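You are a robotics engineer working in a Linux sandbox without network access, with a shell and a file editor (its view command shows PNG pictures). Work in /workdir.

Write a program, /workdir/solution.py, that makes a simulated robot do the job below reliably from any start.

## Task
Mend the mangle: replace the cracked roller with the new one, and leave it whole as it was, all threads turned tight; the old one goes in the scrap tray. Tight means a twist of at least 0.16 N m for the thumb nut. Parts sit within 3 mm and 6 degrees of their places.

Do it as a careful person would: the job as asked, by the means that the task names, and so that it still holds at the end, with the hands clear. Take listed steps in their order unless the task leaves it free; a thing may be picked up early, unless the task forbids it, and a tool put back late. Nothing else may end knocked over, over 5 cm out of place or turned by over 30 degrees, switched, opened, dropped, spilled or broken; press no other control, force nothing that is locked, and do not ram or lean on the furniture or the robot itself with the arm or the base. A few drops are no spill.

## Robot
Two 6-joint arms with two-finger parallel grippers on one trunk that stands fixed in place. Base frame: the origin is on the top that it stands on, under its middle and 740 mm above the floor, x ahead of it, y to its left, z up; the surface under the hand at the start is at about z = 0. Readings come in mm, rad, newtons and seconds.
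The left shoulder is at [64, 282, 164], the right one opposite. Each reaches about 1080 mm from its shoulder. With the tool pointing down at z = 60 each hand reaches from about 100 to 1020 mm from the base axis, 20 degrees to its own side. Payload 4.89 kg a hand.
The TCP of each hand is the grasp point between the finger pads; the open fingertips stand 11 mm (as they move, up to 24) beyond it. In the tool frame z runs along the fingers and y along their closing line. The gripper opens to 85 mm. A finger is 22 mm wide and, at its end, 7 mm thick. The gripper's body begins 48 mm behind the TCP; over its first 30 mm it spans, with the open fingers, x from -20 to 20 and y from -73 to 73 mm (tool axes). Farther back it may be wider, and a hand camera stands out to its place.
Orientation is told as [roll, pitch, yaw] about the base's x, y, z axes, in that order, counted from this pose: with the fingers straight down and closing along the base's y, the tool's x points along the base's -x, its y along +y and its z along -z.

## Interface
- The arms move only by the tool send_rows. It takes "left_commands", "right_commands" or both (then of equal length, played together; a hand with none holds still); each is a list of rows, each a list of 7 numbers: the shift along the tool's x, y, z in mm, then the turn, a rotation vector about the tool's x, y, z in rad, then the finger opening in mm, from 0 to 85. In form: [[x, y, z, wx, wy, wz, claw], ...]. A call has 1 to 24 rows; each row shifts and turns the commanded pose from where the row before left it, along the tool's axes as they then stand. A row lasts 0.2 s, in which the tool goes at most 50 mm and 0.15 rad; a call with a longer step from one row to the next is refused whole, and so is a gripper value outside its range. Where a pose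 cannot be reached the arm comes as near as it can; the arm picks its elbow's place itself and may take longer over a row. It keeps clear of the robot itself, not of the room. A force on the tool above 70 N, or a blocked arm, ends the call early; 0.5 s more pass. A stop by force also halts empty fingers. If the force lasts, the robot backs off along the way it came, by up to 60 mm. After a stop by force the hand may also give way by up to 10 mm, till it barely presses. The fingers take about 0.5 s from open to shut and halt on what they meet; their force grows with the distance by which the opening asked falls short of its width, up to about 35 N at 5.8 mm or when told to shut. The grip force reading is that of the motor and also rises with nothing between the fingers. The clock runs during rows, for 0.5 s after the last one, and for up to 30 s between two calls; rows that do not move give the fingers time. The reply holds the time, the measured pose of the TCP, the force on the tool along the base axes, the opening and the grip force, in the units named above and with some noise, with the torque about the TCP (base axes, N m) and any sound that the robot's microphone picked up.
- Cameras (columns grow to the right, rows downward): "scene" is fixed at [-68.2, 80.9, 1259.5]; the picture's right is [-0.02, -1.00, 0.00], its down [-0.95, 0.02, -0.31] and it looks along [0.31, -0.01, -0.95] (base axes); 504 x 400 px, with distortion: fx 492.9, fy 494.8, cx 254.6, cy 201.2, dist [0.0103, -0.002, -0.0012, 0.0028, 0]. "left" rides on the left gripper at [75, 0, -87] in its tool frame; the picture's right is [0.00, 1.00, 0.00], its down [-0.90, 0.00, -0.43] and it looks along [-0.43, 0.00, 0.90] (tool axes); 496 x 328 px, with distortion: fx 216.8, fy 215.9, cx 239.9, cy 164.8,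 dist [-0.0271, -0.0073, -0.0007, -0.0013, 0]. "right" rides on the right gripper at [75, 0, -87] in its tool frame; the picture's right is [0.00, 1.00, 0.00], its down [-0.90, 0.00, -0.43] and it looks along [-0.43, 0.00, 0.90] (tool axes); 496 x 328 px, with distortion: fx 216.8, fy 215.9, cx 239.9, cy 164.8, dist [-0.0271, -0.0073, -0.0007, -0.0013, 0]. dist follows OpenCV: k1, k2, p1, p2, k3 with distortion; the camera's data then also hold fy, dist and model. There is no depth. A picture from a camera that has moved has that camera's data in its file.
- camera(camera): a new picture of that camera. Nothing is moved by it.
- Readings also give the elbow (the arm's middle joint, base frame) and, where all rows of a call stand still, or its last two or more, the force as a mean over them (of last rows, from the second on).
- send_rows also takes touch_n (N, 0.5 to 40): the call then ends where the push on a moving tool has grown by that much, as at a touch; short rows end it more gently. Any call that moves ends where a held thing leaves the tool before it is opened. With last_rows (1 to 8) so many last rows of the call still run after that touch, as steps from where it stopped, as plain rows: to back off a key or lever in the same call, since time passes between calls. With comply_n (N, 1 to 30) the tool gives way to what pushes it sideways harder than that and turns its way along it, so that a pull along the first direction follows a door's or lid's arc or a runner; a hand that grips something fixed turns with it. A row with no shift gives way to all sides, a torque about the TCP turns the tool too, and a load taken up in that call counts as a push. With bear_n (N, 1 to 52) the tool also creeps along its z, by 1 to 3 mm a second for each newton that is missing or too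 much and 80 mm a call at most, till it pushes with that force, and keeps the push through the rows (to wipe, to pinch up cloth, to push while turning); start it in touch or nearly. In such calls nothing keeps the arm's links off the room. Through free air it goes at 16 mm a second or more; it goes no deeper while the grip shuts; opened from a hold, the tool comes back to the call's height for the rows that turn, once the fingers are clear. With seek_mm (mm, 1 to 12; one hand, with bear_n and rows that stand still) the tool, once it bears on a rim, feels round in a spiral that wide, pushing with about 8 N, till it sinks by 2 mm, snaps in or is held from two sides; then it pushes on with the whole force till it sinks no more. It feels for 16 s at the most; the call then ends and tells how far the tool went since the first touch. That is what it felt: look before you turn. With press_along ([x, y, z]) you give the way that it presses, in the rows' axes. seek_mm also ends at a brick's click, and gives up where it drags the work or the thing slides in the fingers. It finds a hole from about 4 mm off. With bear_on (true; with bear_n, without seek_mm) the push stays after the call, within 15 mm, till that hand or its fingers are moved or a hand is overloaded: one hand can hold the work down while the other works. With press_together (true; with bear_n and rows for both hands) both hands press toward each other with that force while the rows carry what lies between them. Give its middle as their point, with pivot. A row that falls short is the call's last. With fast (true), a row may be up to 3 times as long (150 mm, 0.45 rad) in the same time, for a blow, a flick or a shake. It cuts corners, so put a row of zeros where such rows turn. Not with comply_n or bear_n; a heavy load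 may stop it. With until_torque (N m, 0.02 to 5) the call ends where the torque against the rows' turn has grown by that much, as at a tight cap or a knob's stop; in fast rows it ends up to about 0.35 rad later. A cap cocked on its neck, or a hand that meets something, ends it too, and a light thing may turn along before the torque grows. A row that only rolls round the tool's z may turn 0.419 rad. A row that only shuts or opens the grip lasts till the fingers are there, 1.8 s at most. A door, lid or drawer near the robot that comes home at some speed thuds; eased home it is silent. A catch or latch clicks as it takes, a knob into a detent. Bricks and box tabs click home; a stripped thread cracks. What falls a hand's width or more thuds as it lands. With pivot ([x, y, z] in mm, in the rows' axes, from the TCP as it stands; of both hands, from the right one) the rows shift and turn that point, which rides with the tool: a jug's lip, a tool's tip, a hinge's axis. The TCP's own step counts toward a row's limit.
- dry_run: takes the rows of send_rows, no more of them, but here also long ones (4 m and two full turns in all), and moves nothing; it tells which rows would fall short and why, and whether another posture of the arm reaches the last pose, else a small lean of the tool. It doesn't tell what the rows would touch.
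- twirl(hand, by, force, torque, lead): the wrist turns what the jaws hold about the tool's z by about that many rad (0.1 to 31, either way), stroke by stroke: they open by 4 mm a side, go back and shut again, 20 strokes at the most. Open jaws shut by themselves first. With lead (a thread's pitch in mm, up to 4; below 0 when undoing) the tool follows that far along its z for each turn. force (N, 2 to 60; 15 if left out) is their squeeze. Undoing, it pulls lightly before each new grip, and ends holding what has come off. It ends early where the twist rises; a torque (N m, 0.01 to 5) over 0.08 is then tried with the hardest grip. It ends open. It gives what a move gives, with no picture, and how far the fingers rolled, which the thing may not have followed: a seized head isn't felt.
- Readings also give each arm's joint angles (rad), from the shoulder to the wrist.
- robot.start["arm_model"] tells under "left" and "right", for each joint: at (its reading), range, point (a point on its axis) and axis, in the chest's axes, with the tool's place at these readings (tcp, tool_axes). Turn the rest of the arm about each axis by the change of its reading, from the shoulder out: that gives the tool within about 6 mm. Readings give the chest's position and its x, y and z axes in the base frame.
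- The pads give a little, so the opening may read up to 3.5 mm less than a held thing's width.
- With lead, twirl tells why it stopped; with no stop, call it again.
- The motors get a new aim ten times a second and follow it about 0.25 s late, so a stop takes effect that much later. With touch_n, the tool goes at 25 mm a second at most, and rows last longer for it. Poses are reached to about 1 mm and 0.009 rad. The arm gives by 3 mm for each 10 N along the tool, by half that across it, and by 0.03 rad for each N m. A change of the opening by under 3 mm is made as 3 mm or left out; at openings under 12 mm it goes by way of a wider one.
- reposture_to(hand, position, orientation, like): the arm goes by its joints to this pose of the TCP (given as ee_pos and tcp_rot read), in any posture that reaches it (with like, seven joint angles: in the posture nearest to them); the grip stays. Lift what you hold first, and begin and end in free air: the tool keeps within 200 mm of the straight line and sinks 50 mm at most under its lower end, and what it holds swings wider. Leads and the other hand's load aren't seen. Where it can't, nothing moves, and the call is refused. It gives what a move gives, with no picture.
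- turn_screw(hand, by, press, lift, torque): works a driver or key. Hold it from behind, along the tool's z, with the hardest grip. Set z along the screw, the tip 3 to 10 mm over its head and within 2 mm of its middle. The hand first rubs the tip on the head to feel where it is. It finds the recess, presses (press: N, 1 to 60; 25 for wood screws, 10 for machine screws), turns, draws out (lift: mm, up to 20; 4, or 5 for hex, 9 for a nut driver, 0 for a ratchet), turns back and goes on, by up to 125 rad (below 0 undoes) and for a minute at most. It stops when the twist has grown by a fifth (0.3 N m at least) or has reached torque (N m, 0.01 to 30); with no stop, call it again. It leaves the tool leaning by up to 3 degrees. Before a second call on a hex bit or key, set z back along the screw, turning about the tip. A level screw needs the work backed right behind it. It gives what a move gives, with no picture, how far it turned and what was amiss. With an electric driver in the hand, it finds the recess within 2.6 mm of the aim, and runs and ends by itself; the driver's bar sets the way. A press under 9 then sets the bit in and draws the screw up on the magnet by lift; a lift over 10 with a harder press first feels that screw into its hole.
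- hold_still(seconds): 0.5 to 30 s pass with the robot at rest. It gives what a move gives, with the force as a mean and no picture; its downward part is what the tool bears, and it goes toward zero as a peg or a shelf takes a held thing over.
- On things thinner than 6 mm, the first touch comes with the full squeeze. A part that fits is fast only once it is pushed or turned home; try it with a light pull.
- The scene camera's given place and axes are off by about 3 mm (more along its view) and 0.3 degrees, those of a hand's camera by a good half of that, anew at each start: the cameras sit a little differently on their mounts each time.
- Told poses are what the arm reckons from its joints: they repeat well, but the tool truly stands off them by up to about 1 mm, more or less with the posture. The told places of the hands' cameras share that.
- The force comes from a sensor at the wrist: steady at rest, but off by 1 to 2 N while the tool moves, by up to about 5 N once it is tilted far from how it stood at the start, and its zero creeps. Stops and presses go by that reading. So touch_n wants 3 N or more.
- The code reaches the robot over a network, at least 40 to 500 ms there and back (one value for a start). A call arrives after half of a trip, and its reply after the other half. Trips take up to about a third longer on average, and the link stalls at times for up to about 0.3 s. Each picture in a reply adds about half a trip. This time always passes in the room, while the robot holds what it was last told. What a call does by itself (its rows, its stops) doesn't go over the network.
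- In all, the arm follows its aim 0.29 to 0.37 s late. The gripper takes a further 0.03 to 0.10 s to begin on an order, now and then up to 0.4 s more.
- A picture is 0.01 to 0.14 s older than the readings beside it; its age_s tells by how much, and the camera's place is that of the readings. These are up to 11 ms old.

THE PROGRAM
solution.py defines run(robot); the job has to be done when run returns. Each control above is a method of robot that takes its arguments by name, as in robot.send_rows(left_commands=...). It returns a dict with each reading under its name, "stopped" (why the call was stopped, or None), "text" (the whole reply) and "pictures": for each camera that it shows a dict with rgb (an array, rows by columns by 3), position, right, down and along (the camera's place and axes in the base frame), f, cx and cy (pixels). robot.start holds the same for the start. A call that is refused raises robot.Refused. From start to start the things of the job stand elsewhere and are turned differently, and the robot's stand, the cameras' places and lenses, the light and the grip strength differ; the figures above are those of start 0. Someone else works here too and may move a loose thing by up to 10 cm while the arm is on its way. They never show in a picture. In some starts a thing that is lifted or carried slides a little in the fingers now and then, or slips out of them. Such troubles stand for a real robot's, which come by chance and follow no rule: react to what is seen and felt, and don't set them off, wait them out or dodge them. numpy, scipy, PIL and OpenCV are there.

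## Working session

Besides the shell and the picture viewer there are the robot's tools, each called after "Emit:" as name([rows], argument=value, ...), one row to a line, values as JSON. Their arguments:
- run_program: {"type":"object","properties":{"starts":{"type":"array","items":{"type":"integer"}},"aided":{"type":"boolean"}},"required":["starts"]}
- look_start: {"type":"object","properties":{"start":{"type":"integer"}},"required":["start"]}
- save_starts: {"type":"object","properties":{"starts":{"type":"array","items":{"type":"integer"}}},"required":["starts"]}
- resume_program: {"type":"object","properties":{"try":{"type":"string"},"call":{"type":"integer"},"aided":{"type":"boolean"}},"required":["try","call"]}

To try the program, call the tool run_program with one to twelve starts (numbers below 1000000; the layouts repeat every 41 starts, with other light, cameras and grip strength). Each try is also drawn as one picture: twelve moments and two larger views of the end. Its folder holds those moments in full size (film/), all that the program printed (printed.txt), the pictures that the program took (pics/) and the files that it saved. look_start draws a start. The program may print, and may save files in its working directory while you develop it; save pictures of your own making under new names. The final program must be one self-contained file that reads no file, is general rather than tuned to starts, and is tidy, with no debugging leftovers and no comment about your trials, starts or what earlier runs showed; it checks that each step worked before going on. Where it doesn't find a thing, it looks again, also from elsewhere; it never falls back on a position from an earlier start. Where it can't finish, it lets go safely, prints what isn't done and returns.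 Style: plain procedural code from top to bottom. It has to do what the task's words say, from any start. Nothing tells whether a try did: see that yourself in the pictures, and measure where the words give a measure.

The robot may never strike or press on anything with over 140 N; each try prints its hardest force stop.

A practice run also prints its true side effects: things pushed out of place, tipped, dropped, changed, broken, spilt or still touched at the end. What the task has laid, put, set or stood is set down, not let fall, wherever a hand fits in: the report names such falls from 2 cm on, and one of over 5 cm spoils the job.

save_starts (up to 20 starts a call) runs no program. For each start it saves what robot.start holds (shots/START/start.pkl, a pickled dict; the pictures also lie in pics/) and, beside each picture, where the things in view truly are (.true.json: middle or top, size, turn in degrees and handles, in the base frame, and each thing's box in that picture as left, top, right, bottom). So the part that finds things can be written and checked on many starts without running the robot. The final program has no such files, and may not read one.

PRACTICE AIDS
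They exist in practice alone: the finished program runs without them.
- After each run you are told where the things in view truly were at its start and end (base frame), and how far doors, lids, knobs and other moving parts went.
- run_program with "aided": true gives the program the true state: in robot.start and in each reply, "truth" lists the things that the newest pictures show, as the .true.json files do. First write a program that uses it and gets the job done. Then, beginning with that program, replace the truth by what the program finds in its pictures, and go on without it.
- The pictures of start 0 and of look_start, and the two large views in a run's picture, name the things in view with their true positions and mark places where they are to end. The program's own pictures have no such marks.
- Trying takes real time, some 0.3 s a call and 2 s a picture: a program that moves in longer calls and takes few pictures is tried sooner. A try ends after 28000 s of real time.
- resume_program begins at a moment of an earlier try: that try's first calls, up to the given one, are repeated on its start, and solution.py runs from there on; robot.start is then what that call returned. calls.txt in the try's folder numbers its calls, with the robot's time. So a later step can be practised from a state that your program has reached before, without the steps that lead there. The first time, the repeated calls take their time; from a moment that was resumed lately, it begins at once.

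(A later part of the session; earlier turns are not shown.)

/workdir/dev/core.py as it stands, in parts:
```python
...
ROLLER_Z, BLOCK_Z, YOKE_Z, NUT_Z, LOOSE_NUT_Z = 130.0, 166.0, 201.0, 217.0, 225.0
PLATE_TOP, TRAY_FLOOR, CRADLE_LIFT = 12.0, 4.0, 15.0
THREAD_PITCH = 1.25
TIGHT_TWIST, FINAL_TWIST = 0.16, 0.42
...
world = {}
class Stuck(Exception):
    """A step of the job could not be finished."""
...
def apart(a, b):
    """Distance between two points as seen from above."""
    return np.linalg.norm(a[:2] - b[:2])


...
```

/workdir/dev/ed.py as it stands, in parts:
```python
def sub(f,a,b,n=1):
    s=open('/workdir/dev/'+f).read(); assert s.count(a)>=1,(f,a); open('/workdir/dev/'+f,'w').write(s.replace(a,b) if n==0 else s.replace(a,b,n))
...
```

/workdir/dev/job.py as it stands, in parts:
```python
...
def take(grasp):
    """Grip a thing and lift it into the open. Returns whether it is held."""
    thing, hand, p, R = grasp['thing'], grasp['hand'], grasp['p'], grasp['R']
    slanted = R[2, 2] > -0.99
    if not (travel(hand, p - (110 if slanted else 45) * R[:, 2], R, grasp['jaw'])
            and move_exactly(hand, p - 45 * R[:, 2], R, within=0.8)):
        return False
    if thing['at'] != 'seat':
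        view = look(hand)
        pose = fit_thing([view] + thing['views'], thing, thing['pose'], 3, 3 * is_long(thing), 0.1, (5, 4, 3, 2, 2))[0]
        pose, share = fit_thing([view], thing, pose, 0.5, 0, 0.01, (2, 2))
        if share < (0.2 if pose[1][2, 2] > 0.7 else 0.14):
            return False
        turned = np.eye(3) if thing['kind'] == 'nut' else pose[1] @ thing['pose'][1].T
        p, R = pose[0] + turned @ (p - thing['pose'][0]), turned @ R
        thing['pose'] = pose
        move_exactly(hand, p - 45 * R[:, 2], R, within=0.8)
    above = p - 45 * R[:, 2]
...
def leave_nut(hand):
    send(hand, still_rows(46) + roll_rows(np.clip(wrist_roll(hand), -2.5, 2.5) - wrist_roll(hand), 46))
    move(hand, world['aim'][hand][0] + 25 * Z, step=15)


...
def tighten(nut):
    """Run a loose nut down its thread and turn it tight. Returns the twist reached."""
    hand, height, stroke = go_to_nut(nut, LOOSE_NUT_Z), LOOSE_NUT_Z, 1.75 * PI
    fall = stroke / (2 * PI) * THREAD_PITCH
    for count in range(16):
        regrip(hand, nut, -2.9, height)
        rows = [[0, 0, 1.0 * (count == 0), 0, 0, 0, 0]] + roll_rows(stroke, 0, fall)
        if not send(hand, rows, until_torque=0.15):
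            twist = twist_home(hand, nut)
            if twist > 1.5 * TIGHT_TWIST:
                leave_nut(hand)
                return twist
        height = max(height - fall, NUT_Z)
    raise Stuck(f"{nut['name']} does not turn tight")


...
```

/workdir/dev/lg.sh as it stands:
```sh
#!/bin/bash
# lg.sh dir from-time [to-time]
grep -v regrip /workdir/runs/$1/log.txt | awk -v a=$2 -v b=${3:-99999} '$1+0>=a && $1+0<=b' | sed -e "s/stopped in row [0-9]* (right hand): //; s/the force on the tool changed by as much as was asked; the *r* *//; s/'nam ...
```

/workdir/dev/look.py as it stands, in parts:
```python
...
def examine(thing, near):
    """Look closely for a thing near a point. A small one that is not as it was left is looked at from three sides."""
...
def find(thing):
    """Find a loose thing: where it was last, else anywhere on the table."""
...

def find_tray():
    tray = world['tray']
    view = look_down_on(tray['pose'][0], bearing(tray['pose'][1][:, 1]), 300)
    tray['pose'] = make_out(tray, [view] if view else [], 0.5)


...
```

```bash
cd /workdir/dev && python3 - <<'E'
from ed import *
sub('look.py','''def find_tray():''','''def look_round(fallen):
    """Look again at the loose parts that a fallen thing may have knocked."""
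    for thing in world['things']:
        if thing is not fallen and thing['seat'] and thing['at'] == 'table':
            near = apart(thing['pose'][0], fallen['pose'][0]) < (thing['size'][0] + fallen['size'][0]) / 2 + 70
            if near and not examine(thing, thing['pose'][0]):
                thing['at'] = None


def find_tray():''')
sub('job.py','''        if thing['at'] != 'seat':
            find(thing)
        if goal == 'tray':''','''        was_at = thing['at']
        if was_at != 'seat':
            find(thing)
        if was_at is None:
            look_round(thing)
        if goal == 'tray':''')
sub('job.py','''            if twist > 1.5 * TIGHT_TWIST:
                leave_nut(hand)
                return twist
''','''            if twist > 1.5 * TIGHT_TWIST:
                leave_nut(hand)
                if count < 3:
                    raise Stuck(f"{nut['name']} stands fast too high on its rod")
                return twist
''')
sub('core.py',"PLATE_TOP, TRAY_FLOOR, CRADLE_LIFT = 12.0, 4.0, 15.0","PLATE_TOP, TRAY_FLOOR = 12.0, 4.0")
E
grep -n CRADLE_LIFT core.py vis.py mod.py find.py plan.py look.py job.py; ./build.sh sab.py; (OMP_NUM_THREADS=1 python3 mock.py $(seq 0 2 40) > o0.txt 2>&1 & OMP_NUM_THREADS=1 python3 mock.py $(seq 1 2 39) > o1.txt 2>&1; wait); cat o0.txt o1.txt | grep -c rows; grep -h '!!!!\|Error' o0.txt o1.txt | cut -c1-300; cat o0.txt o1.txt | awk '{print $(NF-1)}' | sort -n | tail -3; OMP_NUM_THREADS=1 timeout 250 python3 mc.py 'the yoke' 1 60 | tail -12
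```

```text
1633 ../solution.py
41
1440
1469
1524
none 32 [76. 46.  8.] 93 [0. 0. 1.] 1s
none 32 [-13. 174.  16.] 23 [0. 1. 0.] 10s
none 33 [ -2. 191.  16.] 9 [0. 1. 0.] 4s
none 8 [ -40. -212.    8.] 197 [0. 0. 1.] 58s
the yoke 4 of 60 95s
```

Emit:
run_program(starts=[0,2,3,6,8,10,12,13,15,18,21,25], aided=true)

```text
start 0: the program ran to its end; ended at 1859 s after 1050 calls; force stops 0; side effects: none; picture: runs/021_start0/film.png
truly, at the start (base frame, mm): new roller middle [227.0, 237.0, 21.0], turned 23.0 degrees; bearing block middle [298.0, 150.0, 166.0], turned -90.0 degrees; bearing block middle [298.0, -50.0, 166.0], turned -90.0 degrees; yoke bar middle [297.0, 50.0, 201.0], turned -90.0 degrees; thumb nut middle [298.0, 187.0, 217.0], turned -90.0 degrees; thumb nut middle [298.0, -87.0, 217.0], turned -90.0 degrees; cracked roller middle [299.0, 50.0, 130.0], turned -90.0 degrees; scrap top [318.0, -295.0, 4.0], turned -90.0 degrees; mangle leaflet middle [524.0, 450.0, 133.0], turned -86.0 degrees; cranked lower roller middle [298.0, 31.0, 84.0], turned to 0.0 degrees (shut 0.0, open 360.0)
truly, at the end (base frame, mm): new roller middle [297.0, 51.0, 130.0], turned 90.0 degrees; bearing block middle [297.0, 150.0, 166.0], turned -90.0 degrees; bearing block middle [297.0, -50.0, 166.0], turned -90.0 degrees; yoke bar middle [294.0, 49.0, 221.0], turned -88.0 degrees; thumb nut middle [443.0, 147.0, 8.0], turned -113.0 degrees; thumb nut middle [410.0, -153.0, 8.0], turned -137.0 degrees; cracked roller middle [321.0, -297.0, 25.0], turned 1.0 degrees; scrap top [318.0, -295.0, 4.0], turned -90.0 degrees; cranked lower roller middle [298.0, 31.0, 84.0], turned to -4.0 degrees (shut 0.0, open 360.0)
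truly, parts that move: cranked lower roller turns from 0 (shut) to 360 (open) degrees: 0 at the start, -4 to 0 on the way, -4 at the end
DROPPED the yoke
DROPPED the left block
DROPPED the cracked roller
DROPPED the new roller
DROPPED the new roller
DROPPED the yoke
DROPPED the yoke
Stopped: the yoke could not be brought to the seat. Not done: the yoke (seat), the right nut (seat), the right nut (tightened), the left nut (seat), the left nut (tightened)

start 2: the program ran to its end; ended at 1440 s after 727 calls; force stops 0; side effects: none; picture: runs/021_start2/film.png
truly, at the start (base frame, mm): new roller middle [443.0, 188.0, 21.0], turned 173.0 degrees; bearing block middle [348.0, 100.0, 166.0], turned -90.0 degrees; bearing block middle [348.0, -100.0, 166.0], turned -90.0 degrees; yoke bar middle [347.0, 0.0, 201.0], turned -90.0 degrees; thumb nut middle [348.0, 137.0, 217.0], turned -90.0 degrees; thumb nut middle [348.0, -137.0, 217.0], turned -90.0 degrees; cracked roller middle [349.0, 0.0, 130.0], turned -90.0 degrees; scrap top [368.0, -345.0, 4.0], turned -90.0 degrees; cranked lower roller middle [348.0, -19.0, 84.0], turned to 0.0 degrees (shut 0.0, open 360.0)
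truly, at the end (base frame, mm): new roller middle [348.0, 1.0, 130.0], turned -90.0 degrees; bearing block middle [349.0, 100.0, 166.0], turned -90.0 degrees; bearing block middle [348.0, -101.0, 166.0], turned -90.0 degrees; yoke bar middle [348.0, 0.0, 201.0], turned -90.0 degrees; thumb nut middle [348.0, 137.0, 217.0], turned 94.0 degrees; cracked roller middle [369.0, -345.0, 25.0], turned 0.0 degrees; scrap top [368.0, -345.0, 4.0], turned -90.0 degrees
truly, parts that move: cranked lower roller turns from 0 (shut) to 360 (open) degrees: 0 at the start, -10.5 to 0.4 on the way, -10.5 at the end
DROPPED the yoke
DROPPED the right block
DROPPED the cracked roller
DROPPED the new roller
DROPPED the yoke
the right nut is tight at 0.54 N m
the left nut is tight at 0.44 N m
The mangle is mended.

start 3: the program ran to its end; ended at 876 s after 441 calls; force stops 0; side effects: none; picture: runs/021_start3/film.png
truly, at the start (base frame, mm): new roller middle [238.0, 227.0, 21.0], turned 17.0 degrees; bearing block middle [298.0, 100.0, 166.0], turned -90.0 degrees; bearing block middle [298.0, -100.0, 166.0], turned -90.0 degrees; yoke bar middle [297.0, 0.0, 201.0], turned -90.0 degrees; thumb nut middle [298.0, 137.0, 217.0], turned -90.0 degrees; thumb nut middle [298.0, -137.0, 217.0], turned -90.0 degrees; cracked roller middle [299.0, 0.0, 130.0], turned -90.0 degrees; scrap top [318.0, -345.0, 4.0], turned -90.0 degrees; mangle leaflet middle [529.0, 370.0, 133.0], turned -86.0 degrees; cranked lower roller middle [298.0, -19.0, 84.0], turned to 0.0 degrees (shut 0.0, open 360.0)
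truly, at the end (base frame, mm): 
truly, parts that move: cranked lower roller turns from 0 (shut) to 360 (open) degrees: 0 at the start, 0 to 0 on the way, 0 at the end
DROPPED the yoke
DROPPED the cracked roller
DROPPED the new roller
Stopped: the new roller lies where it cannot be taken. Not done: the new roller (seat), the right block (seat), the left block (seat), the yoke (seat), the right nut (seat), the right nut (tightened), the left nut (seat), the left nut (tightened)

start 6: the program ran to its end; ended at 847 s after 389 calls; force stops 0; side effects: none; picture: runs/021_start6/film.png
truly, at the start (base frame, mm): new roller middle [313.0, 307.0, 21.0], turned 32.0 degrees; bearing block middle [348.0, 150.0, 166.0], turned -90.0 degrees; bearing block middle [348.0, -50.0, 166.0], turned -90.0 degrees; yoke bar middle [347.0, 50.0, 201.0], turned -90.0 degrees; thumb nut middle [348.0, 187.0, 217.0], turned -90.0 degrees; thumb nut middle [348.0, -87.0, 217.0], turned -90.0 degrees; cracked roller middle [349.0, 50.0, 130.0], turned -90.0 degrees; scrap top [368.0, -295.0, 4.0], turned -90.0 degrees; mangle leaflet middle [633.0, 376.0, 133.0], turned -78.0 degrees; cranked lower roller middle [348.0, 31.0, 84.0], turned to 0.0 degrees (shut 0.0, open 360.0)
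truly, at the end (base frame, mm): new roller middle [74.0, 44.0, 21.0], turned -96.0 degrees; bearing block middle [470.0, 240.0, 27.0], turned 180.0 degrees; bearing block middle [590.0, -60.0, 27.0], turned 0.0 degrees; yoke bar middle [480.0, -34.0, 8.0], turned -91.0 degrees; thumb nut middle [497.0, 156.0, 8.0], turned -108.0 degrees; thumb nut middle [231.0, -150.0, 8.0], turned 68.0 degrees; cracked roller middle [367.0, -291.0, 25.0], turned 0.0 degrees; scrap top [368.0, -295.0, 4.0], turned -90.0 degrees; cranked lower roller middle [348.0, 31.0, 84.0], turned to 3.1 degrees (shut 0.0, open 360.0)
truly, parts that move: cranked lower roller turns from 0 (shut) to 360 (open) degrees: 0 at the start, -10.5 to 3.1 on the way, 3.1 at the end
DROPPED the yoke
DROPPED the cracked roller
DROPPED the new roller
Stopped: the new roller lies where it cannot be taken. Not done: the new roller (seat), the right block (seat), the left block (seat), the yoke (seat), the right nut (seat), the right nut (tightened), the left nut (seat), the left nut (tightened)

start 8: the program ran to its end; ended at 1252 s after 675 calls; force stops 0; side effects: none; picture: runs/021_start8/film.png
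truly, at the start (base frame, mm): new roller middle [371.0, 235.0, 21.0], turned -174.0 degrees; bearing block middle [298.0, 100.0, 166.0], turned -90.0 degrees; bearing block middle [298.0, -100.0, 166.0], turned -90.0 degrees; yoke bar middle [297.0, 0.0, 201.0], turned -90.0 degrees; thumb nut middle [298.0, 137.0, 217.0], turned -90.0 degrees; thumb nut middle [298.0, -137.0, 217.0], turned -90.0 degrees; cracked roller middle [299.0, 0.0, 130.0], turned -90.0 degrees; scrap top [318.0, -345.0, 4.0], turned -90.0 degrees; cranked lower roller middle [298.0, -19.0, 84.0], turned to 0.0 degrees (shut 0.0, open 360.0)
truly, at the end (base frame, mm): new roller middle [717.0, 18.0, 21.0], turned -77.0 degrees; bearing block middle [736.0, 124.0, 27.0], turned -117.0 degrees; bearing block middle [743.0, 55.0, 27.0], turned 13.0 degrees; yoke bar middle [370.0, -53.0, 16.0], turned -90.0 degrees; thumb nut middle [428.0, 56.0, 8.0], turned -120.0 degrees; cracked roller middle [320.0, -344.0, 25.0], turned -180.0 degrees; scrap top [317.0, -345.0, 4.0], turned -90.0 degrees
truly, parts that move: cranked lower roller turns from 0 (shut) to 360 (open) degrees: 0 at the start, -10.8 to 0.4 on the way, -10.8 at the end
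DROPPED the yoke
DROPPED the cracked roller
DROPPED the cracked roller
DROPPED the new roller
Stopped: there is no place for the new roller. Not done: the new roller (seat), the right block (seat), the left block (seat), the yoke (seat), the right nut (seat), the right nut (tightened), the left nut (seat), the left nut (tightened)

start 10: the program ran to its end; ended at 1389 s after 756 calls; force stops 0; side effects: none; picture: runs/021_start10/film.png
truly, at the start (base frame, mm): new roller middle [355.0, 255.0, 36.0], turned 6.0 degrees; bearing block middle [298.0, 50.0, 166.0], turned -90.0 degrees; bearing block middle [298.0, -150.0, 166.0], turned -90.0 degrees; yoke bar middle [298.0, -50.0, 201.0], turned -90.0 degrees; thumb nut middle [298.0, 87.0, 217.0], turned -90.0 degrees; thumb nut middle [298.0, -187.0, 217.0], turned -90.0 degrees; cracked roller middle [298.0, -50.0, 130.0], turned -90.0 degrees; scrap top [318.0, -395.0, 4.0], turned -90.0 degrees; cranked lower roller middle [298.0, -69.0, 84.0], turned to 0.0 degrees (shut 0.0, open 360.0)
truly, at the end (base frame, mm): new roller middle [298.0, -51.0, 130.0], turned -90.0 degrees; bearing block middle [560.0, 21.0, 27.0], turned 180.0 degrees; bearing block middle [561.0, -159.0, 27.0], turned 0.0 degrees; yoke bar middle [466.0, -108.0, 8.0], turned -90.0 degrees; thumb nut middle [440.0, 80.0, 8.0], turned -114.0 degrees; thumb nut middle [410.0, -249.0, 8.0], turned 157.0 degrees; cracked roller middle [319.0, -410.0, 25.0], turned 3.0 degrees; scrap top [319.0, -404.0, 4.0], turned -87.0 degrees
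truly, parts that move: cranked lower roller turns from 0 (shut) to 360 (open) degrees: 0 at the start, -0.8 to 11.1 on the way, 11.1 at the end
DROPPED the yoke
DROPPED the cracked roller
DROPPED the new roller
Stopped: the new roller is not to be found. Not done: the new roller (seat), the right block (seat), the left block (seat), the yoke (seat), the right nut (seat), the right nut (tightened), the left nut (seat), the left nut (tightened)

start 12: the program ran to its end; ended at 1364 s after 710 calls; force stops 0; side effects: none; picture: runs/021_start12/film.png
truly, at the start (base frame, mm): new roller middle [370.0, 371.0, 21.0], turned 2.0 degrees; bearing block middle [348.0, 50.0, 166.0], turned -90.0 degrees; bearing block middle [348.0, -150.0, 166.0], turned -90.0 degrees; yoke bar middle [347.0, -50.0, 201.0], turned -90.0 degrees; thumb nut middle [348.0, 87.0, 217.0], turned -90.0 degrees; thumb nut middle [348.0, -187.0, 217.0], turned -90.0 degrees; cracked roller middle [349.0, -50.0, 130.0], turned -90.0 degrees; scrap top [368.0, -395.0, 4.0], turned -90.0 degrees; cranked lower roller middle [348.0, -69.0, 84.0], turned to 0.0 degrees (shut 0.0, open 360.0)
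truly, at the end (base frame, mm): new roller middle [349.0, -49.0, 130.0], turned -90.0 degrees; bearing block middle [347.0, 50.0, 166.0], turned -90.0 degrees; bearing block middle [348.0, -149.0, 166.0], turned -90.0 degrees; yoke bar middle [348.0, -50.0, 201.0], turned -90.0 degrees; thumb nut middle [348.0, 87.0, 217.0], turned 112.0 degrees; thumb nut middle [348.0, -187.0, 217.0], turned 51.0 degrees; cracked roller middle [369.0, -396.0, 25.0], turned 0.0 degrees; scrap top [368.0, -395.0, 4.0], turned -90.0 degrees
truly, parts that move: cranked lower roller turns from 0 (shut) to 360 (open) degrees: 0 at the start, -24.7 to 0 on the way, -24.7 at the end
DROPPED the yoke
DROPPED the cracked roller
DROPPED the new roller
DROPPED the yoke
DROPPED the yoke
the right nut is tight at 0.60 N m
the left nut is tight at 0.47 N m
The mangle is mended.

start 13: the program ran to its end; ended at 1614 s after 910 calls; force stops 0; side effects: none; picture: runs/021_start13/film.png
truly, at the start (base frame, mm): new roller middle [283.0, 329.0, 36.0], turned -13.0 degrees; bearing block middle [348.0, 150.0, 166.0], turned -90.0 degrees; bearing block middle [348.0, -50.0, 166.0], turned -90.0 degrees; yoke bar middle [348.0, 50.0, 201.0], turned -90.0 degrees; thumb nut middle [348.0, 187.0, 217.0], turned -90.0 degrees; thumb nut middle [348.0, -87.0, 217.0], turned -90.0 degrees; cracked roller middle [348.0, 50.0, 130.0], turned -90.0 degrees; scrap top [368.0, -295.0, 4.0], turned -90.0 degrees; mangle leaflet middle [572.0, 439.0, 133.0], turned -106.0 degrees; cranked lower roller middle [348.0, 31.0, 84.0], turned to 0.0 degrees (shut 0.0, open 360.0)
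truly, at the end (base frame, mm): new roller middle [348.0, 50.0, 130.0], turned -90.0 degrees; bearing block middle [348.0, 150.0, 166.0], turned -90.0 degrees; bearing block middle [347.0, -49.0, 166.0], turned -90.0 degrees; yoke bar middle [348.0, 49.0, 201.0], turned -90.0 degrees; thumb nut middle [348.0, 187.0, 217.0], turned 54.0 degrees; thumb nut middle [348.0, -87.0, 217.0], turned -115.0 degrees
truly, parts that move: cranked lower roller turns from 0 (shut) to 360 (open) degrees: 0 at the start, -15.9 to 0 on the way, -15.9 at the end
DROPPED the yoke
DROPPED the cracked roller
DROPPED the new roller
DROPPED the yoke
the right nut is tight at 0.49 N m
the left nut is tight at 0.62 N m
The mangle is mended.

start 15: the program ran to its end; ended at 1368 s after 712 calls; force stops 0; side effects: none; picture: runs/021_start15/film.png
truly, at the start (base frame, mm): new roller middle [204.0, 167.0, 21.0], turned -127.0 degrees; bearing block middle [298.0, 100.0, 166.0], turned -90.0 degrees; bearing block middle [298.0, -100.0, 166.0], turned -90.0 degrees; yoke bar middle [297.0, 0.0, 201.0], turned -90.0 degrees; thumb nut middle [298.0, 137.0, 217.0], turned -90.0 degrees; thumb nut middle [298.0, -137.0, 217.0], turned -90.0 degrees; cracked roller middle [299.0, 0.0, 130.0], turned -90.0 degrees; scrap top [318.0, -345.0, 4.0], turned -90.0 degrees; scrap tray middle [318.0, -345.0, 15.0], turned -90.0 degrees; cranked lower roller middle [298.0, -19.0, 84.0], turned to 0.0 degrees (shut 0.0, open 360.0)
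truly, at the end (base frame, mm): new roller middle [297.0, 0.0, 130.0], turned 90.0 degrees; bearing block middle [299.0, 100.0, 166.0], turned -90.0 degrees; bearing block middle [299.0, -100.0, 166.0], turned -90.0 degrees; yoke bar middle [298.0, 1.0, 201.0], turned -90.0 degrees; thumb nut middle [298.0, 137.0, 217.0], turned 65.0 degrees; thumb nut middle [298.0, -137.0, 217.0], turned 167.0 degrees; cracked roller middle [317.0, -344.0, 25.0], turned 180.0 degrees; scrap top [318.0, -345.0, 4.0], turned -90.0 degrees
truly, parts that move: cranked lower roller turns from 0 (shut) to 360 (open) degrees: 0 at the start, 0 to 0.9 on the way, 0.9 at the end
DROPPED the yoke
DROPPED the cracked roller
DROPPED the new roller
DROPPED the yoke
the right nut is tight at 0.55 N m
the left nut is tight at 0.58 N m
The mangle is mended.

start 18: the program ran to its end; ended at 1316 s after 715 calls; force stops 0; side effects: none; picture: runs/021_start18/film.png
truly, at the start (base frame, mm): new roller middle [293.0, 12.0, 21.0], turned 17.0 degrees; bearing block middle [348.0, -150.0, 166.0], turned -90.0 degrees; bearing block middle [349.0, -349.0, 166.0], turned -90.0 degrees; yoke bar middle [348.0, -251.0, 201.0], turned -90.0 degrees; thumb nut middle [348.0, -113.0, 217.0], turned -90.0 degrees; thumb nut middle [349.0, -387.0, 217.0], turned -90.0 degrees; cracked roller middle [348.0, -249.0, 130.0], turned -90.0 degrees; scrap top [369.0, -595.0, 4.0], turned -90.0 degrees
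truly, at the end (base frame, mm): new roller middle [349.0, -250.0, 130.0], turned 90.0 degrees; bearing block middle [348.0, -150.0, 166.0], turned -90.0 degrees; bearing block middle [348.0, -350.0, 166.0], turned -90.0 degrees; yoke bar middle [349.0, -249.0, 201.0], turned -90.0 degrees; thumb nut middle [348.0, -113.0, 217.0], turned 55.0 degrees; thumb nut middle [349.0, -387.0, 217.0], turned -23.0 degrees; cracked roller middle [365.0, -629.0, 25.0], turned 175.0 degrees; scrap top [366.0, -628.0, 4.0], turned -94.0 degrees
truly, parts that move: cranked lower roller turns from 0 (shut) to 360 (open) degrees: -12.3 at the start, -12.3 to -12.3 on the way, -12.3 at the end
DROPPED the yoke
DROPPED the cracked roller
DROPPED the new roller
DROPPED the yoke
the right nut is tight at 0.56 N m
the left nut is tight at 0.53 N m
The mangle is mended.

start 21: the program ran to its end; ended at 1051 s after 532 calls; force stops 0; side effects: none; picture: runs/021_start21/film.png
truly, at the start (base frame, mm): new roller middle [323.0, 283.0, 21.0], turned 9.0 degrees; bearing block middle [348.0, 150.0, 166.0], turned -90.0 degrees; bearing block middle [348.0, -50.0, 166.0], turned -90.0 degrees; yoke bar middle [347.0, 50.0, 201.0], turned -90.0 degrees; thumb nut middle [348.0, 187.0, 217.0], turned -90.0 degrees; thumb nut middle [348.0, -87.0, 217.0], turned -90.0 degrees; cracked roller middle [349.0, 50.0, 130.0], turned -90.0 degrees; scrap top [368.0, -295.0, 4.0], turned -90.0 degrees; cranked lower roller middle [348.0, 31.0, 84.0], turned to 0.0 degrees (shut 0.0, open 360.0); mangle leaflet middle [647.0, 410.0, 133.0], turned -96.0 degrees
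truly, at the end (base frame, mm): new roller middle [347.0, 50.0, 130.0], turned 90.0 degrees; bearing block middle [601.0, 86.0, 27.0], turned 161.0 degrees; bearing block middle [355.0, -73.0, 39.0], turned -96.0 degrees; yoke bar middle [510.0, -35.0, 16.0], turned -86.0 degrees; thumb nut middle [523.0, 123.0, 8.0], turned 56.0 degrees; thumb nut middle [231.0, -152.0, 8.0], turned 67.0 degrees; cracked roller middle [368.0, -302.0, 25.0], turned 180.0 degrees; scrap top [365.0, -304.0, 4.0], turned -90.0 degrees; cranked lower roller middle [348.0, 31.0, 84.0], turned to -4.3 degrees (shut 0.0, open 360.0)
truly, parts that move: cranked lower roller turns from 0 (shut) to 360 (open) degrees: 0 at the start, -5.2 to 0.2 on the way, -4.3 at the end
DROPPED the yoke
DROPPED the left block
DROPPED the cracked roller
DROPPED the new roller
DROPPED the right block
Stopped: the right block lies where it cannot be taken. Not done: the right block (seat), the left block (seat), the yoke (seat), the right nut (seat), the right nut (tightened), the left nut (seat), the left nut (tightened)

start 25: the program ran to its end; ended at 1569 s after 819 calls; force stops 0; side effects: none; picture: runs/021_start25/film.png
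truly, at the start (base frame, mm): new roller middle [331.0, 373.0, 36.0], turned 35.0 degrees; bearing block middle [298.0, 150.0, 166.0], turned -90.0 degrees; bearing block middle [298.0, -50.0, 166.0], turned -90.0 degrees; yoke bar middle [298.0, 50.0, 201.0], turned -90.0 degrees; thumb nut middle [298.0, 187.0, 217.0], turned -90.0 degrees; thumb nut middle [298.0, -87.0, 217.0], turned -90.0 degrees; cracked roller middle [298.0, 50.0, 130.0], turned -90.0 degrees; scrap top [318.0, -295.0, 4.0], turned -90.0 degrees; mangle leaflet middle [583.0, 479.0, 133.0], turned -84.0 degrees; cranked lower roller middle [298.0, 31.0, 84.0], turned to 0.0 degrees (shut 0.0, open 360.0)
truly, at the end (base frame, mm): new roller middle [297.0, 51.0, 130.0], turned -90.0 degrees; bearing block middle [299.0, 149.0, 166.0], turned -90.0 degrees; bearing block middle [299.0, -49.0, 166.0], turned -90.0 degrees; yoke bar middle [298.0, 50.0, 201.0], turned 90.0 degrees; thumb nut middle [298.0, 187.0, 217.0], turned -103.0 degrees; thumb nut middle [298.0, -87.0, 217.0], turned 20.0 degrees; cracked roller middle [317.0, -295.0, 25.0], turned -180.0 degrees; scrap top [318.0, -295.0, 4.0], turned -90.0 degrees
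truly, parts that move: cranked lower roller turns from 0 (shut) to 360 (open) degrees: 0 at the start, -15.4 to 0 on the way, -15.4 at the end
DROPPED the left nut
DROPPED the yoke
DROPPED the cracked roller
DROPPED the new roller
DROPPED the yoke
DROPPED the right nut
the right nut is tight at 0.65 N m
DROPPED the left nut
the left nut is tight at 0.45 N m
The mangle is mended.
```

```bash
cd /workdir/dev && for s in 0; do echo "--- $s"; t=$(grep DROPPED ../runs/021_start$s/log.txt | tail -2 | head -1 | cut -d' ' -f1); W=175 ./lg.sh 021_start$s $t | grep -v TEXT | head -48; done; for s in 3 6; do echo "--- $s"; t=$(grep DROPPED ../runs/021_start$s/log.txt | tail -1 | cut -d' ' -f1); W=175 ./lg.sh 021_start$s $t | grep -v TEXT | head -20; done
```

```text
--- 0
1084 DROPPED yoke r [511.8, -10.7, 49] [0.003, 0.004, 0.908] F[-0.3, -0.4, 0.3] op 0.0 
1116 trace p81 yoke [511.7 -10.7 31.2] -> [512.6 -10.7 8. ] yaw 51.9 z [0. 0. 1.] | err [ 0.6 -0.7 0. ] tyaw -128.0 tilt 180 table axis [0.62, 0.79, 0] 6.4s
1127 sight p82 x1 right nut [ 409.7 -152.6 10. ] -> [ 409.6 -153.7 8. ] yaw 102.0 z [0. 0. 1.] | err [-0.4 -0.7 -0. ] tyaw -137.0 tilt 0 0.3s
1133 sight p83 x1 left nut [443.4 146.2 10. ] -> [442.9 146. 8. ] yaw -79.5 z [0. 0. 1.] | err [-0.1 -1. -0. ] tyaw -113.0 tilt 0 0.3s
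1133 plan yoke seat right [512.6 -10.7 25.8] [ 0. 0. 51.9] jaw 48 off [ 0. 0. 17.8] way [[0, 0, 45]] 0.4s
1148 take p84 True [512.3 -10.5 6.4] yaw 52.0 z [0. 0. 1.] | err [ 0.3 -0.5 -1.6] tyaw -128.0 tilt 180 r [511.8, -10.6, 68.3] [0.002, -0.005, 0.906] F[-0.6, -0.6, -1.6] op 31.
1155 DROPPED yoke r [298.1, 48.9, 290.7] [0.005, 0, 1.574] F[-0.2, -0.7, -0.3] op 0.0 
1185 trace p88 yoke [298. 48.9 272.9] -> None {'yoke bar', 'centre': [294, 49, 221], 'yaw': -88, 'tilt': 172, 'foot_top_z': [193, 250]} 7.6s
1253 trace p97 yoke [408.4 145.3 16. ] -> [295. 48.4 220.2] yaw 91.5 z [ 0. -0.1 1. ] | err [ 1. -0.6 -0.8] tyaw -88.0 tilt 172 perch axis [-0.03, 0.99, 0.14] 17.9s
1267 sight p98 x1 right nut [ 409.6 -153.7 10. ] -> [ 410.7 -152.4 8. ] yaw -1.5 z [0. 0. 1.] | err [ 0.7 0.6 -0. ] tyaw -137.0 tilt 0 0.4s
1274 sight p99 x1 left nut [442.9 146. 10. ] -> [443.5 147.1 8. ] yaw 83.0 z [0. 0. 1.] | err [ 0.5 0.1 -0. ] tyaw -113.0 tilt 0 0.5s
1274 plan yoke seat right [295. 45.9 237.8] [ -0. 7.9 -88.5] jaw 48 off [ 0. 0. 17.8] way [[0, 0, 45]] 0.0s
1288 STOP {'touch_n': 25} [293.8, 45.9, 238.5] [-0.003, 0.136, -1.541] F[-0.2, -0.6, 0.2] op 31.8 
1291 take p100 False [294.1 48.3 220.1] yaw 91.6 z [ 0. -0.1 1. ] | err [ 0.1 -0.7 -0.9] tyaw -88.0 tilt 172 r [294, 40, 281.8] [0.005, 0.136, -1.539] F[-0.3, -0.7, -0.9] op 4
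1316 trace p104 yoke [294.1 48.3 220.1] -> [294.3 48.1 219.6] yaw 91.9 z [ 0. -0.1 1. ] | err [ 0.3 -0.9 -1.4] tyaw -88.0 tilt 172 perch axis [-0.03, 0.99, 0.13] 8.9s
1316 plan yoke seat right [294.4 45.8 237.3] [ 0. -7.6 91.9] jaw 48 off [ 0. 0. 17.8] way [[0, 0, 45]] 0.0s
1342 STOP {'touch_n': 25} [293.5, 45.8, 238.6] [0.002, -0.127, 1.606] F[0.9, -2, -1] op 31.8 
1346 take p105 False [293.7 48.5 220. ] yaw 92.0 z [ 0. -0.1 1. ] | err [-0.3 -0.5 -1. ] tyaw -88.0 tilt 172 r [293.8, 40, 282.3] [0.002, -0.129, 1.602] F[0.2, -1, -0.6] op 48
1370 trace p109 yoke [293.7 48.5 220. ] -> [294.3 48.8 219.8] yaw 92.1 z [ 0. -0.1 1. ] | err [ 0.3 -0.2 -1.2] tyaw -88.0 tilt 172 perch axis [-0.04, 0.99, 0.13] 8.6s
1383 sight p110 x1 right nut [ 410.7 -152.4 10. ] -> [ 409.9 -153.2 8. ] yaw 130.5 z [0. 0. 1.] | err [-0.1 -0.2 -0. ] tyaw -137.0 tilt 0 0.3s
1389 sight p111 x1 left nut [443.5 147.1 10. ] -> [443.6 146.4 8. ] yaw 23.2 z [0. 0. 1.] | err [ 0.6 -0.6 -0. ] tyaw -113.0 tilt 0 0.3s
1389 plan yoke seat right [294.9 31.6 235.5] [ 0. -7.5 92.1] jaw 48 off [-15. 0. 17.8] way [[0, 0, 45]] 0.0s
1404 STOP {'touch_n': 25} [294.3, 32, 237.1] [0.001, -0.122, 1.606] F[-1.8, -1.6, 0.5] op 31.8 
1408 take p112 False [294. 48.7 219.9] yaw 92.1 z [ 0. -0.1 1. ] | err [-0. -0.3 -1.1] tyaw -88.0 tilt 172 r [295.1, 25.2, 279.4] [0.004, -0.132, 1.602] F[0.3, -0.5, -0.2] op 
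1432 trace p116 yoke [294. 48.7 219.9] -> [294.4 49.1 219.7] yaw 92.0 z [ 0. -0.1 1. ] | err [ 0.4 0.1 -1.3] tyaw -88.0 tilt 172 perch axis [-0.03, 0.99, 0.13] 8.5s
1447 sight p117 x1 right nut [ 409.9 -153.2 10. ] -> [ 410.1 -152.4 8. ] yaw 71.5 z [0. 0. 1.] | err [ 0.1 0.6 -0. ] tyaw -137.0 tilt 0 0.3s
1454 sight p118 x1 left nut [443.6 146.4 10. ] -> [442.7 146.4 8. ] yaw 10.8 z [0. 0. 1.] | err [-0.3 -0.6 -0. ] tyaw -113.0 tilt 0 0.3s
1454 plan yoke seat right [294. 61.6 239.2] [ 0. -7.5 92. ] jaw 48 off [15. -0. 17.8] way [[0, 0, 45]] 0.0s
1469 STOP {'touch_n': 25} [293.9, 61.8, 240.3] [0.007, -0.126, 1.6] F[-1, -0.8, -0.8] op 31.8 
1473 take p119 False [294.1 49.3 219.9] yaw 92.0 z [ 0. -0.1 1. ] | err [ 0.1 0.3 -1.1] tyaw -88.0 tilt 172 r [293.8, 55.5, 284.1] [-0.002, -0.126, 1.602] F[-0.2, -0.5, -0.4] 
1497 trace p123 yoke [294.1 49.3 219.9] -> [294.6 48.5 219.9] yaw 92.0 z [ 0. -0.1 1. ] | err [ 0.6 -0.5 -1.1] tyaw -88.0 tilt 172 perch axis [-0.04, 0.99, 0.13] 8.5s
1512 sight p124 x1 right nut [ 410.1 -152.4 10. ] -> [ 410.3 -153.7 8. ] yaw -152.2 z [0. 0. 1.] | err [ 0.3 -0.7 -0. ] tyaw -137.0 tilt 0 0.3s
1520 sight p125 x1 left nut [442.7 146.4 10. ] -> [442.9 146.6 8. ] yaw 94.0 z [0. 0. 1.] | err [-0.1 -0.4 -0. ] tyaw -113.0 tilt 0 0.3s
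1520 plan yoke seat right [294.2 61.1 239.4] [ 0. 7.4 -88. ] jaw 48 off [-15. -0. 17.8] way [[0, 0, 45]] 0.0s
1536 STOP {'touch_n': 25} [294, 60.4, 239.4] [-0.004, 0.126, -1.54] F[-1.2, -1.4, 0] op 31.8 
1540 take p126 False [294.4 48.4 220.1] yaw 91.9 z [ 0. -0.1 1. ] | err [ 0.4 -0.6 -0.9] tyaw -88.0 tilt 172 r [294.2, 54.2, 284.5] [-0.004, 0.135, -1.538] F[-0.2, -0.6, 0.1] 
1565 trace p130 yoke [294.4 48.4 220.1] -> [294.3 48.3 219.8] yaw 92.1 z [ 0. -0.1 1. ] | err [ 0.3 -0.7 -1.2] tyaw -88.0 tilt 172 perch axis [-0.04, 0.99, 0.13] 8.4s
1579 sight p131 x1 right nut [ 410.3 -153.7 10. ] -> [ 409.7 -153.4 8. ] yaw 43.2 z [0. 0. 1.] | err [-0.3 -0.4 -0. ] tyaw -137.0 tilt 0 0.3s
1586 sight p132 x1 left nut [442.9 146.6 10. ] -> [443.8 146.1 8. ] yaw -30.0 z [0. 0. 1.] | err [ 0.8 -0.9 -0. ] tyaw -113.0 tilt 0 0.3s
1586 plan yoke seat right [294.9 31.1 235.4] [ 0. 7.5 -87.9] jaw 48 off [15. 0. 17.8] way [[0, 0, 45]] 0.0s
1603 STOP {'touch_n': 25} [295.2, 31.9, 236.4] [0.003, 0.127, -1.54] F[-1.2, -1, -0.3] op 31.8 
1607 take p133 False [294.3 48.5 219.9] yaw 92.1 z [ 0. -0.1 1. ] | err [ 0.3 -0.5 -1.1] tyaw -88.0 tilt 172 r [294.8, 24.5, 280.2] [0.005, 0.131, -1.529] F[0, -0.5, -0.3] op 
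1633 trace p137 yoke [294.3 48.5 219.9] -> [294.7 48.4 219.8] yaw 92.0 z [ 0. -0.1 1. ] | err [ 0.7 -0.6 -1.2] tyaw -88.0 tilt 172 perch axis [-0.03, 0.99, 0.13] 9.3s
1647 sight p138 x1 right nut [ 409.7 -153.4 10. ] -> [ 409.8 -153.5 8. ] yaw -3.7 z [0. 0. 1.] | err [-0.2 -0.5 -0. ] tyaw -137.0 tilt 0 0.3s
1653 sight p139 x1 left nut [443.8 146.1 10. ] -> [442.9 147.2 8. ] yaw -108.0 z [0. 0. 1.] | err [-0.1 0.2 -0. ] tyaw -113.0 tilt 0 0.3s
1653 plan yoke seat right [294.8 46.1 237.4] [ 0. 7.5 -88. ] jaw 48 off [ 0. 0. 17.8] way [[0, 0, 45]] 0.0s
1666 STOP {'touch_n': 25} [294.1, 46, 237.5] [-0.001, 0.126, -1.532] F[-1.1, -0.5, 0] op 31.8 
1670 take p140 False [294.3 48.5 219.9] yaw 92.0 z [ 0. -0.1 1. ] | err [ 0.3 -0.5 -1.1] tyaw -88.0 tilt 172 r [294.7, 39.7, 282.1] [-0.004, 0.134, -1.536] F[-0.7, -0.7, -1.2]
--- 3
798 DROPPED new roller l [289.4, 25.5, 290.3] [-0.007, 0.002, 1.427] F[0.3, 0.3, 0.3] op 0.0 
876 trace p50 new roller [289.5 25.5 282.3] -> [125.5 -57.6 21. ] yaw 131.0 z [0. 0. 1.] | no truth table axis [-0.66, 0.75, 0] 12.5s
876 plan new roller seat NONE 22.5s
876 plan new roller table NONE 127.2s
876 Stopped: new roller lies where it cannot be taken. Not done: new roller (seat), right block (seat), left block (seat), yoke (seat), right nut (seat), right nut (tightened)
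--- 6
760 DROPPED new roller l [342.5, 72, 289.6] [0.005, 0, 1.426] F[-0, 0.1, 0.2] op 0.0 
846 trace p41 new roller [344.6 86.8 281.6] -> [73.7 42.4 21. ] yaw 83.9 z [0. 0. 1.] | err [-0.3 -1.6 0. ] tyaw -96.0 tilt 112 table axis [0.11, 0.99, 0] 9.6s
846 plan new roller seat NONE 1.6s
846 plan new roller table NONE 55.8s
846 Stopped: new roller lies where it cannot be taken. Not done: new roller (seat), right block (seat), left block (seat), yoke (seat), right nut (seat), right nut (tightened)
```

```bash
cd /workdir/dev && for s in 8 10; do echo "--- $s"; t=$(grep DROPPED ../runs/021_start$s/log.txt | tail -1 | cut -d' ' -f1); W=175 ./lg.sh 021_start$s $t | grep -v TEXT | head -34; done; grep -h "lay_down\|survey" ../runs/021_start8/log.txt | cut -c1-200
```

```text
--- 8
1142 DROPPED new roller l [326.3, 93.1, 289.4] [0, 0, 0.981] F[-0.3, -0, -0.7] op 0.0 
1203 trace p91 new roller [326.3 93.1 281.4] -> [716.2 14.3 21. ] yaw 98.4 z [0. 0. 1.] | err [ 1.2 -0.7 0. ] tyaw -81.0 tilt 17 table axis [-0.15, 0.99, 0] 6.7s
1210 sight p92 x1 left block [671.5 47.2 10. ] -> None {'bearing block', 'centre': [744, 60, 30], 'yaw': 12, 'tilt': 23, 'foot_top_z': [-2, 62]} 0.2s
1210 plan new roller seat right [703. 27.5 37.2] [-34.4 0. 98.4] jaw 58 off [15. -0. 19.7] way [[0, 0, 45]] 0.1s
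1227 take p93 True [715.6 14.8 20.6] yaw 98.9 z [0. 0. 1.] | err [ 0.6 -0.2 -0.4] tyaw -81.0 tilt 17 r [702.9, 28.6, 82.7] [-0.602, 0, 1.73] F[-0.3, -2, -6.9] op 41.5 
1227 route right [702.3 27.9 81.8] [298.2 14.9 216.7] None 0.9s
1227 route right [702.3 27.9 81.8] [ 320. -260. 480.] None 1.1s
1227 route right [702.3 27.9 81.8] [560. -37.1 80.7] None 0.5s
1227 route right [702.3 27.9 81.8] [ 320. -260. 480.] None 1.1s
1227 route right [702.3 27.9 81.8] [650. -7.1 80.7] None 0.4s
1227 route right [702.3 27.9 81.8] [ 320. -260. 480.] None 1.1s
1227 route right [702.3 27.9 81.8] [470. 262.9 80.7] None 0.5s
1227 route right [702.3 27.9 81.8] [ 320. -260. 480.] None 1.1s
1227 Stopped: there is no place for new roller. Not done: new roller (seat), right block (seat), left block (seat), yoke (seat), right nut (seat), right nut (tightened), left 
1227 route right [702.3 27.9 81.8] [245. 217.9 80.7] None 0.8s
1227 route right [702.3 27.9 81.8] [ 320. -260. 480.] None 1.1s
1227 route right [702.3 27.9 81.8] [ 650. -307.1 80.7] None 0.8s
1227 route right [702.3 27.9 81.8] [ 320. -260. 480.] None 1.1s
1227 route right [702.3 27.9 81.8] [ 530. -337.1 80.7] None 0.9s
1227 route right [702.3 27.9 81.8] [ 320. -260. 480.] None 1.1s
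1227 route right [702.3 27.9 81.8] [ 335. -502.1 80.7] None 1.3s
1227 route right [702.3 27.9 81.8] [ 320. -260. 480.] None 1.1s
1245 STOP {'touch_n': 5} [701.5, 28.5, 48.5] [-0.599, 0.002, 1.731] F[-3.6, -2.4, -8.3] op 41.5 
--- 10
667 DROPPED new roller r [296.4, -50.9, 290] [-0.004, -0.002, 1.566] F[-0.3, -0.4, -0.4] op 0.0 
699 trace p34 new roller [296.4 -50.9 282. ] -> None {'new roller', 'centre': [298, -51, 130], 'yaw': -90, 'tilt': 19, 'foot_top_z': [103, 156]} 5.5s
805 route right [ 230.1 -640.3 400.3] [ 228.9 -137.2 310. ] [array([ 230.1, -640.3, 400.3]), array([ 359.5, -388.8, 355.1]), array([ 228.9, -137.2, 310. ])] 0.4s
860 trace p52 new roller [ 228.9 -137.2 21. ] -> None {'new roller', 'centre': [298, -51, 130], 'yaw': -90, 'tilt': 19, 'foot_top_z': [103, 156]} 10.5s
889 trace p56 new roller [ 168. -145.6 21. ] -> None {'new roller', 'centre': [298, -51, 130], 'yaw': -90, 'tilt': 19, 'foot_top_z': [103, 156]} 6.3s
917 trace p60 new roller [ 253.4 -120.4 21. ] -> None {'new roller', 'centre': [298, -51, 130], 'yaw': -90, 'tilt': 19, 'foot_top_z': [103, 156]} 5.7s
947 trace p64 new roller [ 140.3 -149.4 21. ] -> None {'new roller', 'centre': [298, -51, 130], 'yaw': -90, 'tilt': 19, 'foot_top_z': [103, 156]} 6.5s
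1022 trace p71 new roller [205. 152.5 21. ] -> None {'new roller', 'centre': [298, -51, 130], 'yaw': -90, 'tilt': 19, 'foot_top_z': [103, 156]} 5.9s
1054 trace p75 new roller [260.9 142.3 21. ] -> None {'new roller', 'centre': [298, -51, 130], 'yaw': -90, 'tilt': 19, 'foot_top_z': [103, 156]} 4.4s
1085 trace p79 new roller [303.8 114.1 21. ] -> None {'new roller', 'centre': [298, -51, 130], 'yaw': -90, 'tilt': 19, 'foot_top_z': [103, 156]} 4.6s
1137 route right [ 230.1 -319.7 400.1] [ -33.1 -184.2 310. ] [array([ 230.1, -319.7, 400.1]), array([ 228.5, -251.9, 355.1]), array([ -33.1, -184.2, 310. ])] 0.2s
1166 trace p87 new roller [ -33.1 -184.2 21. ] -> None {'new roller', 'centre': [298, -51, 130], 'yaw': -90, 'tilt': 19, 'foot_top_z': [103, 156]} 3.6s
1209 trace p93 new roller [182.1 -94.3 21. ] -> None {'new roller', 'centre': [298, -51, 130], 'yaw': -90, 'tilt': 19, 'foot_top_z': [103, 156]} 7.0s
1240 trace p97 new roller [182. -66.3 21. ] -> None {'new roller', 'centre': [298, -51, 130], 'yaw': -90, 'tilt': 19, 'foot_top_z': [103, 156]} 6.8s
1272 trace p101 new roller [307.1 -23.2 21. ] -> None {'new roller', 'centre': [298, -51, 130], 'yaw': -90, 'tilt': 19, 'foot_top_z': [103, 156]} 6.0s
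1302 trace p105 new roller [297.8 -77. 21. ] -> None {'new roller', 'centre': [298, -51, 130], 'yaw': -90, 'tilt': 19, 'foot_top_z': [103, 156]} 5.4s
1389 Stopped: new roller is not to be found. Not done: new roller (seat), right block (seat), left block (seat), yoke (seat), right nut (seat), right nut (tightened), left nut
49 survey [298.2  -0.1   0. ] 0.0 right table [[129.67084893337372, -792.0623985289467], [745.7576728085422, 796.6694500311048]] crank [ 298.2 -195.1   48. ] room [array([ 0.,  0., 40.]), array([-28.,
178   lay_down True [ 410.  -202.1    8. ] [-0.   0.4  0. ]
309   lay_down True [440.   67.9   8. ] [-0.2  0.   0.2]
413   lay_down True [470.  -82.1  27. ] [ 0.8 -0.1  0.4]
440   lay_down True [530.    7.9  27. ] [-0.1  1.5 -0.1]
1049   lay_down True [ 319.1 -345.    25. ] [ 0.  -0.6  1.9]
```

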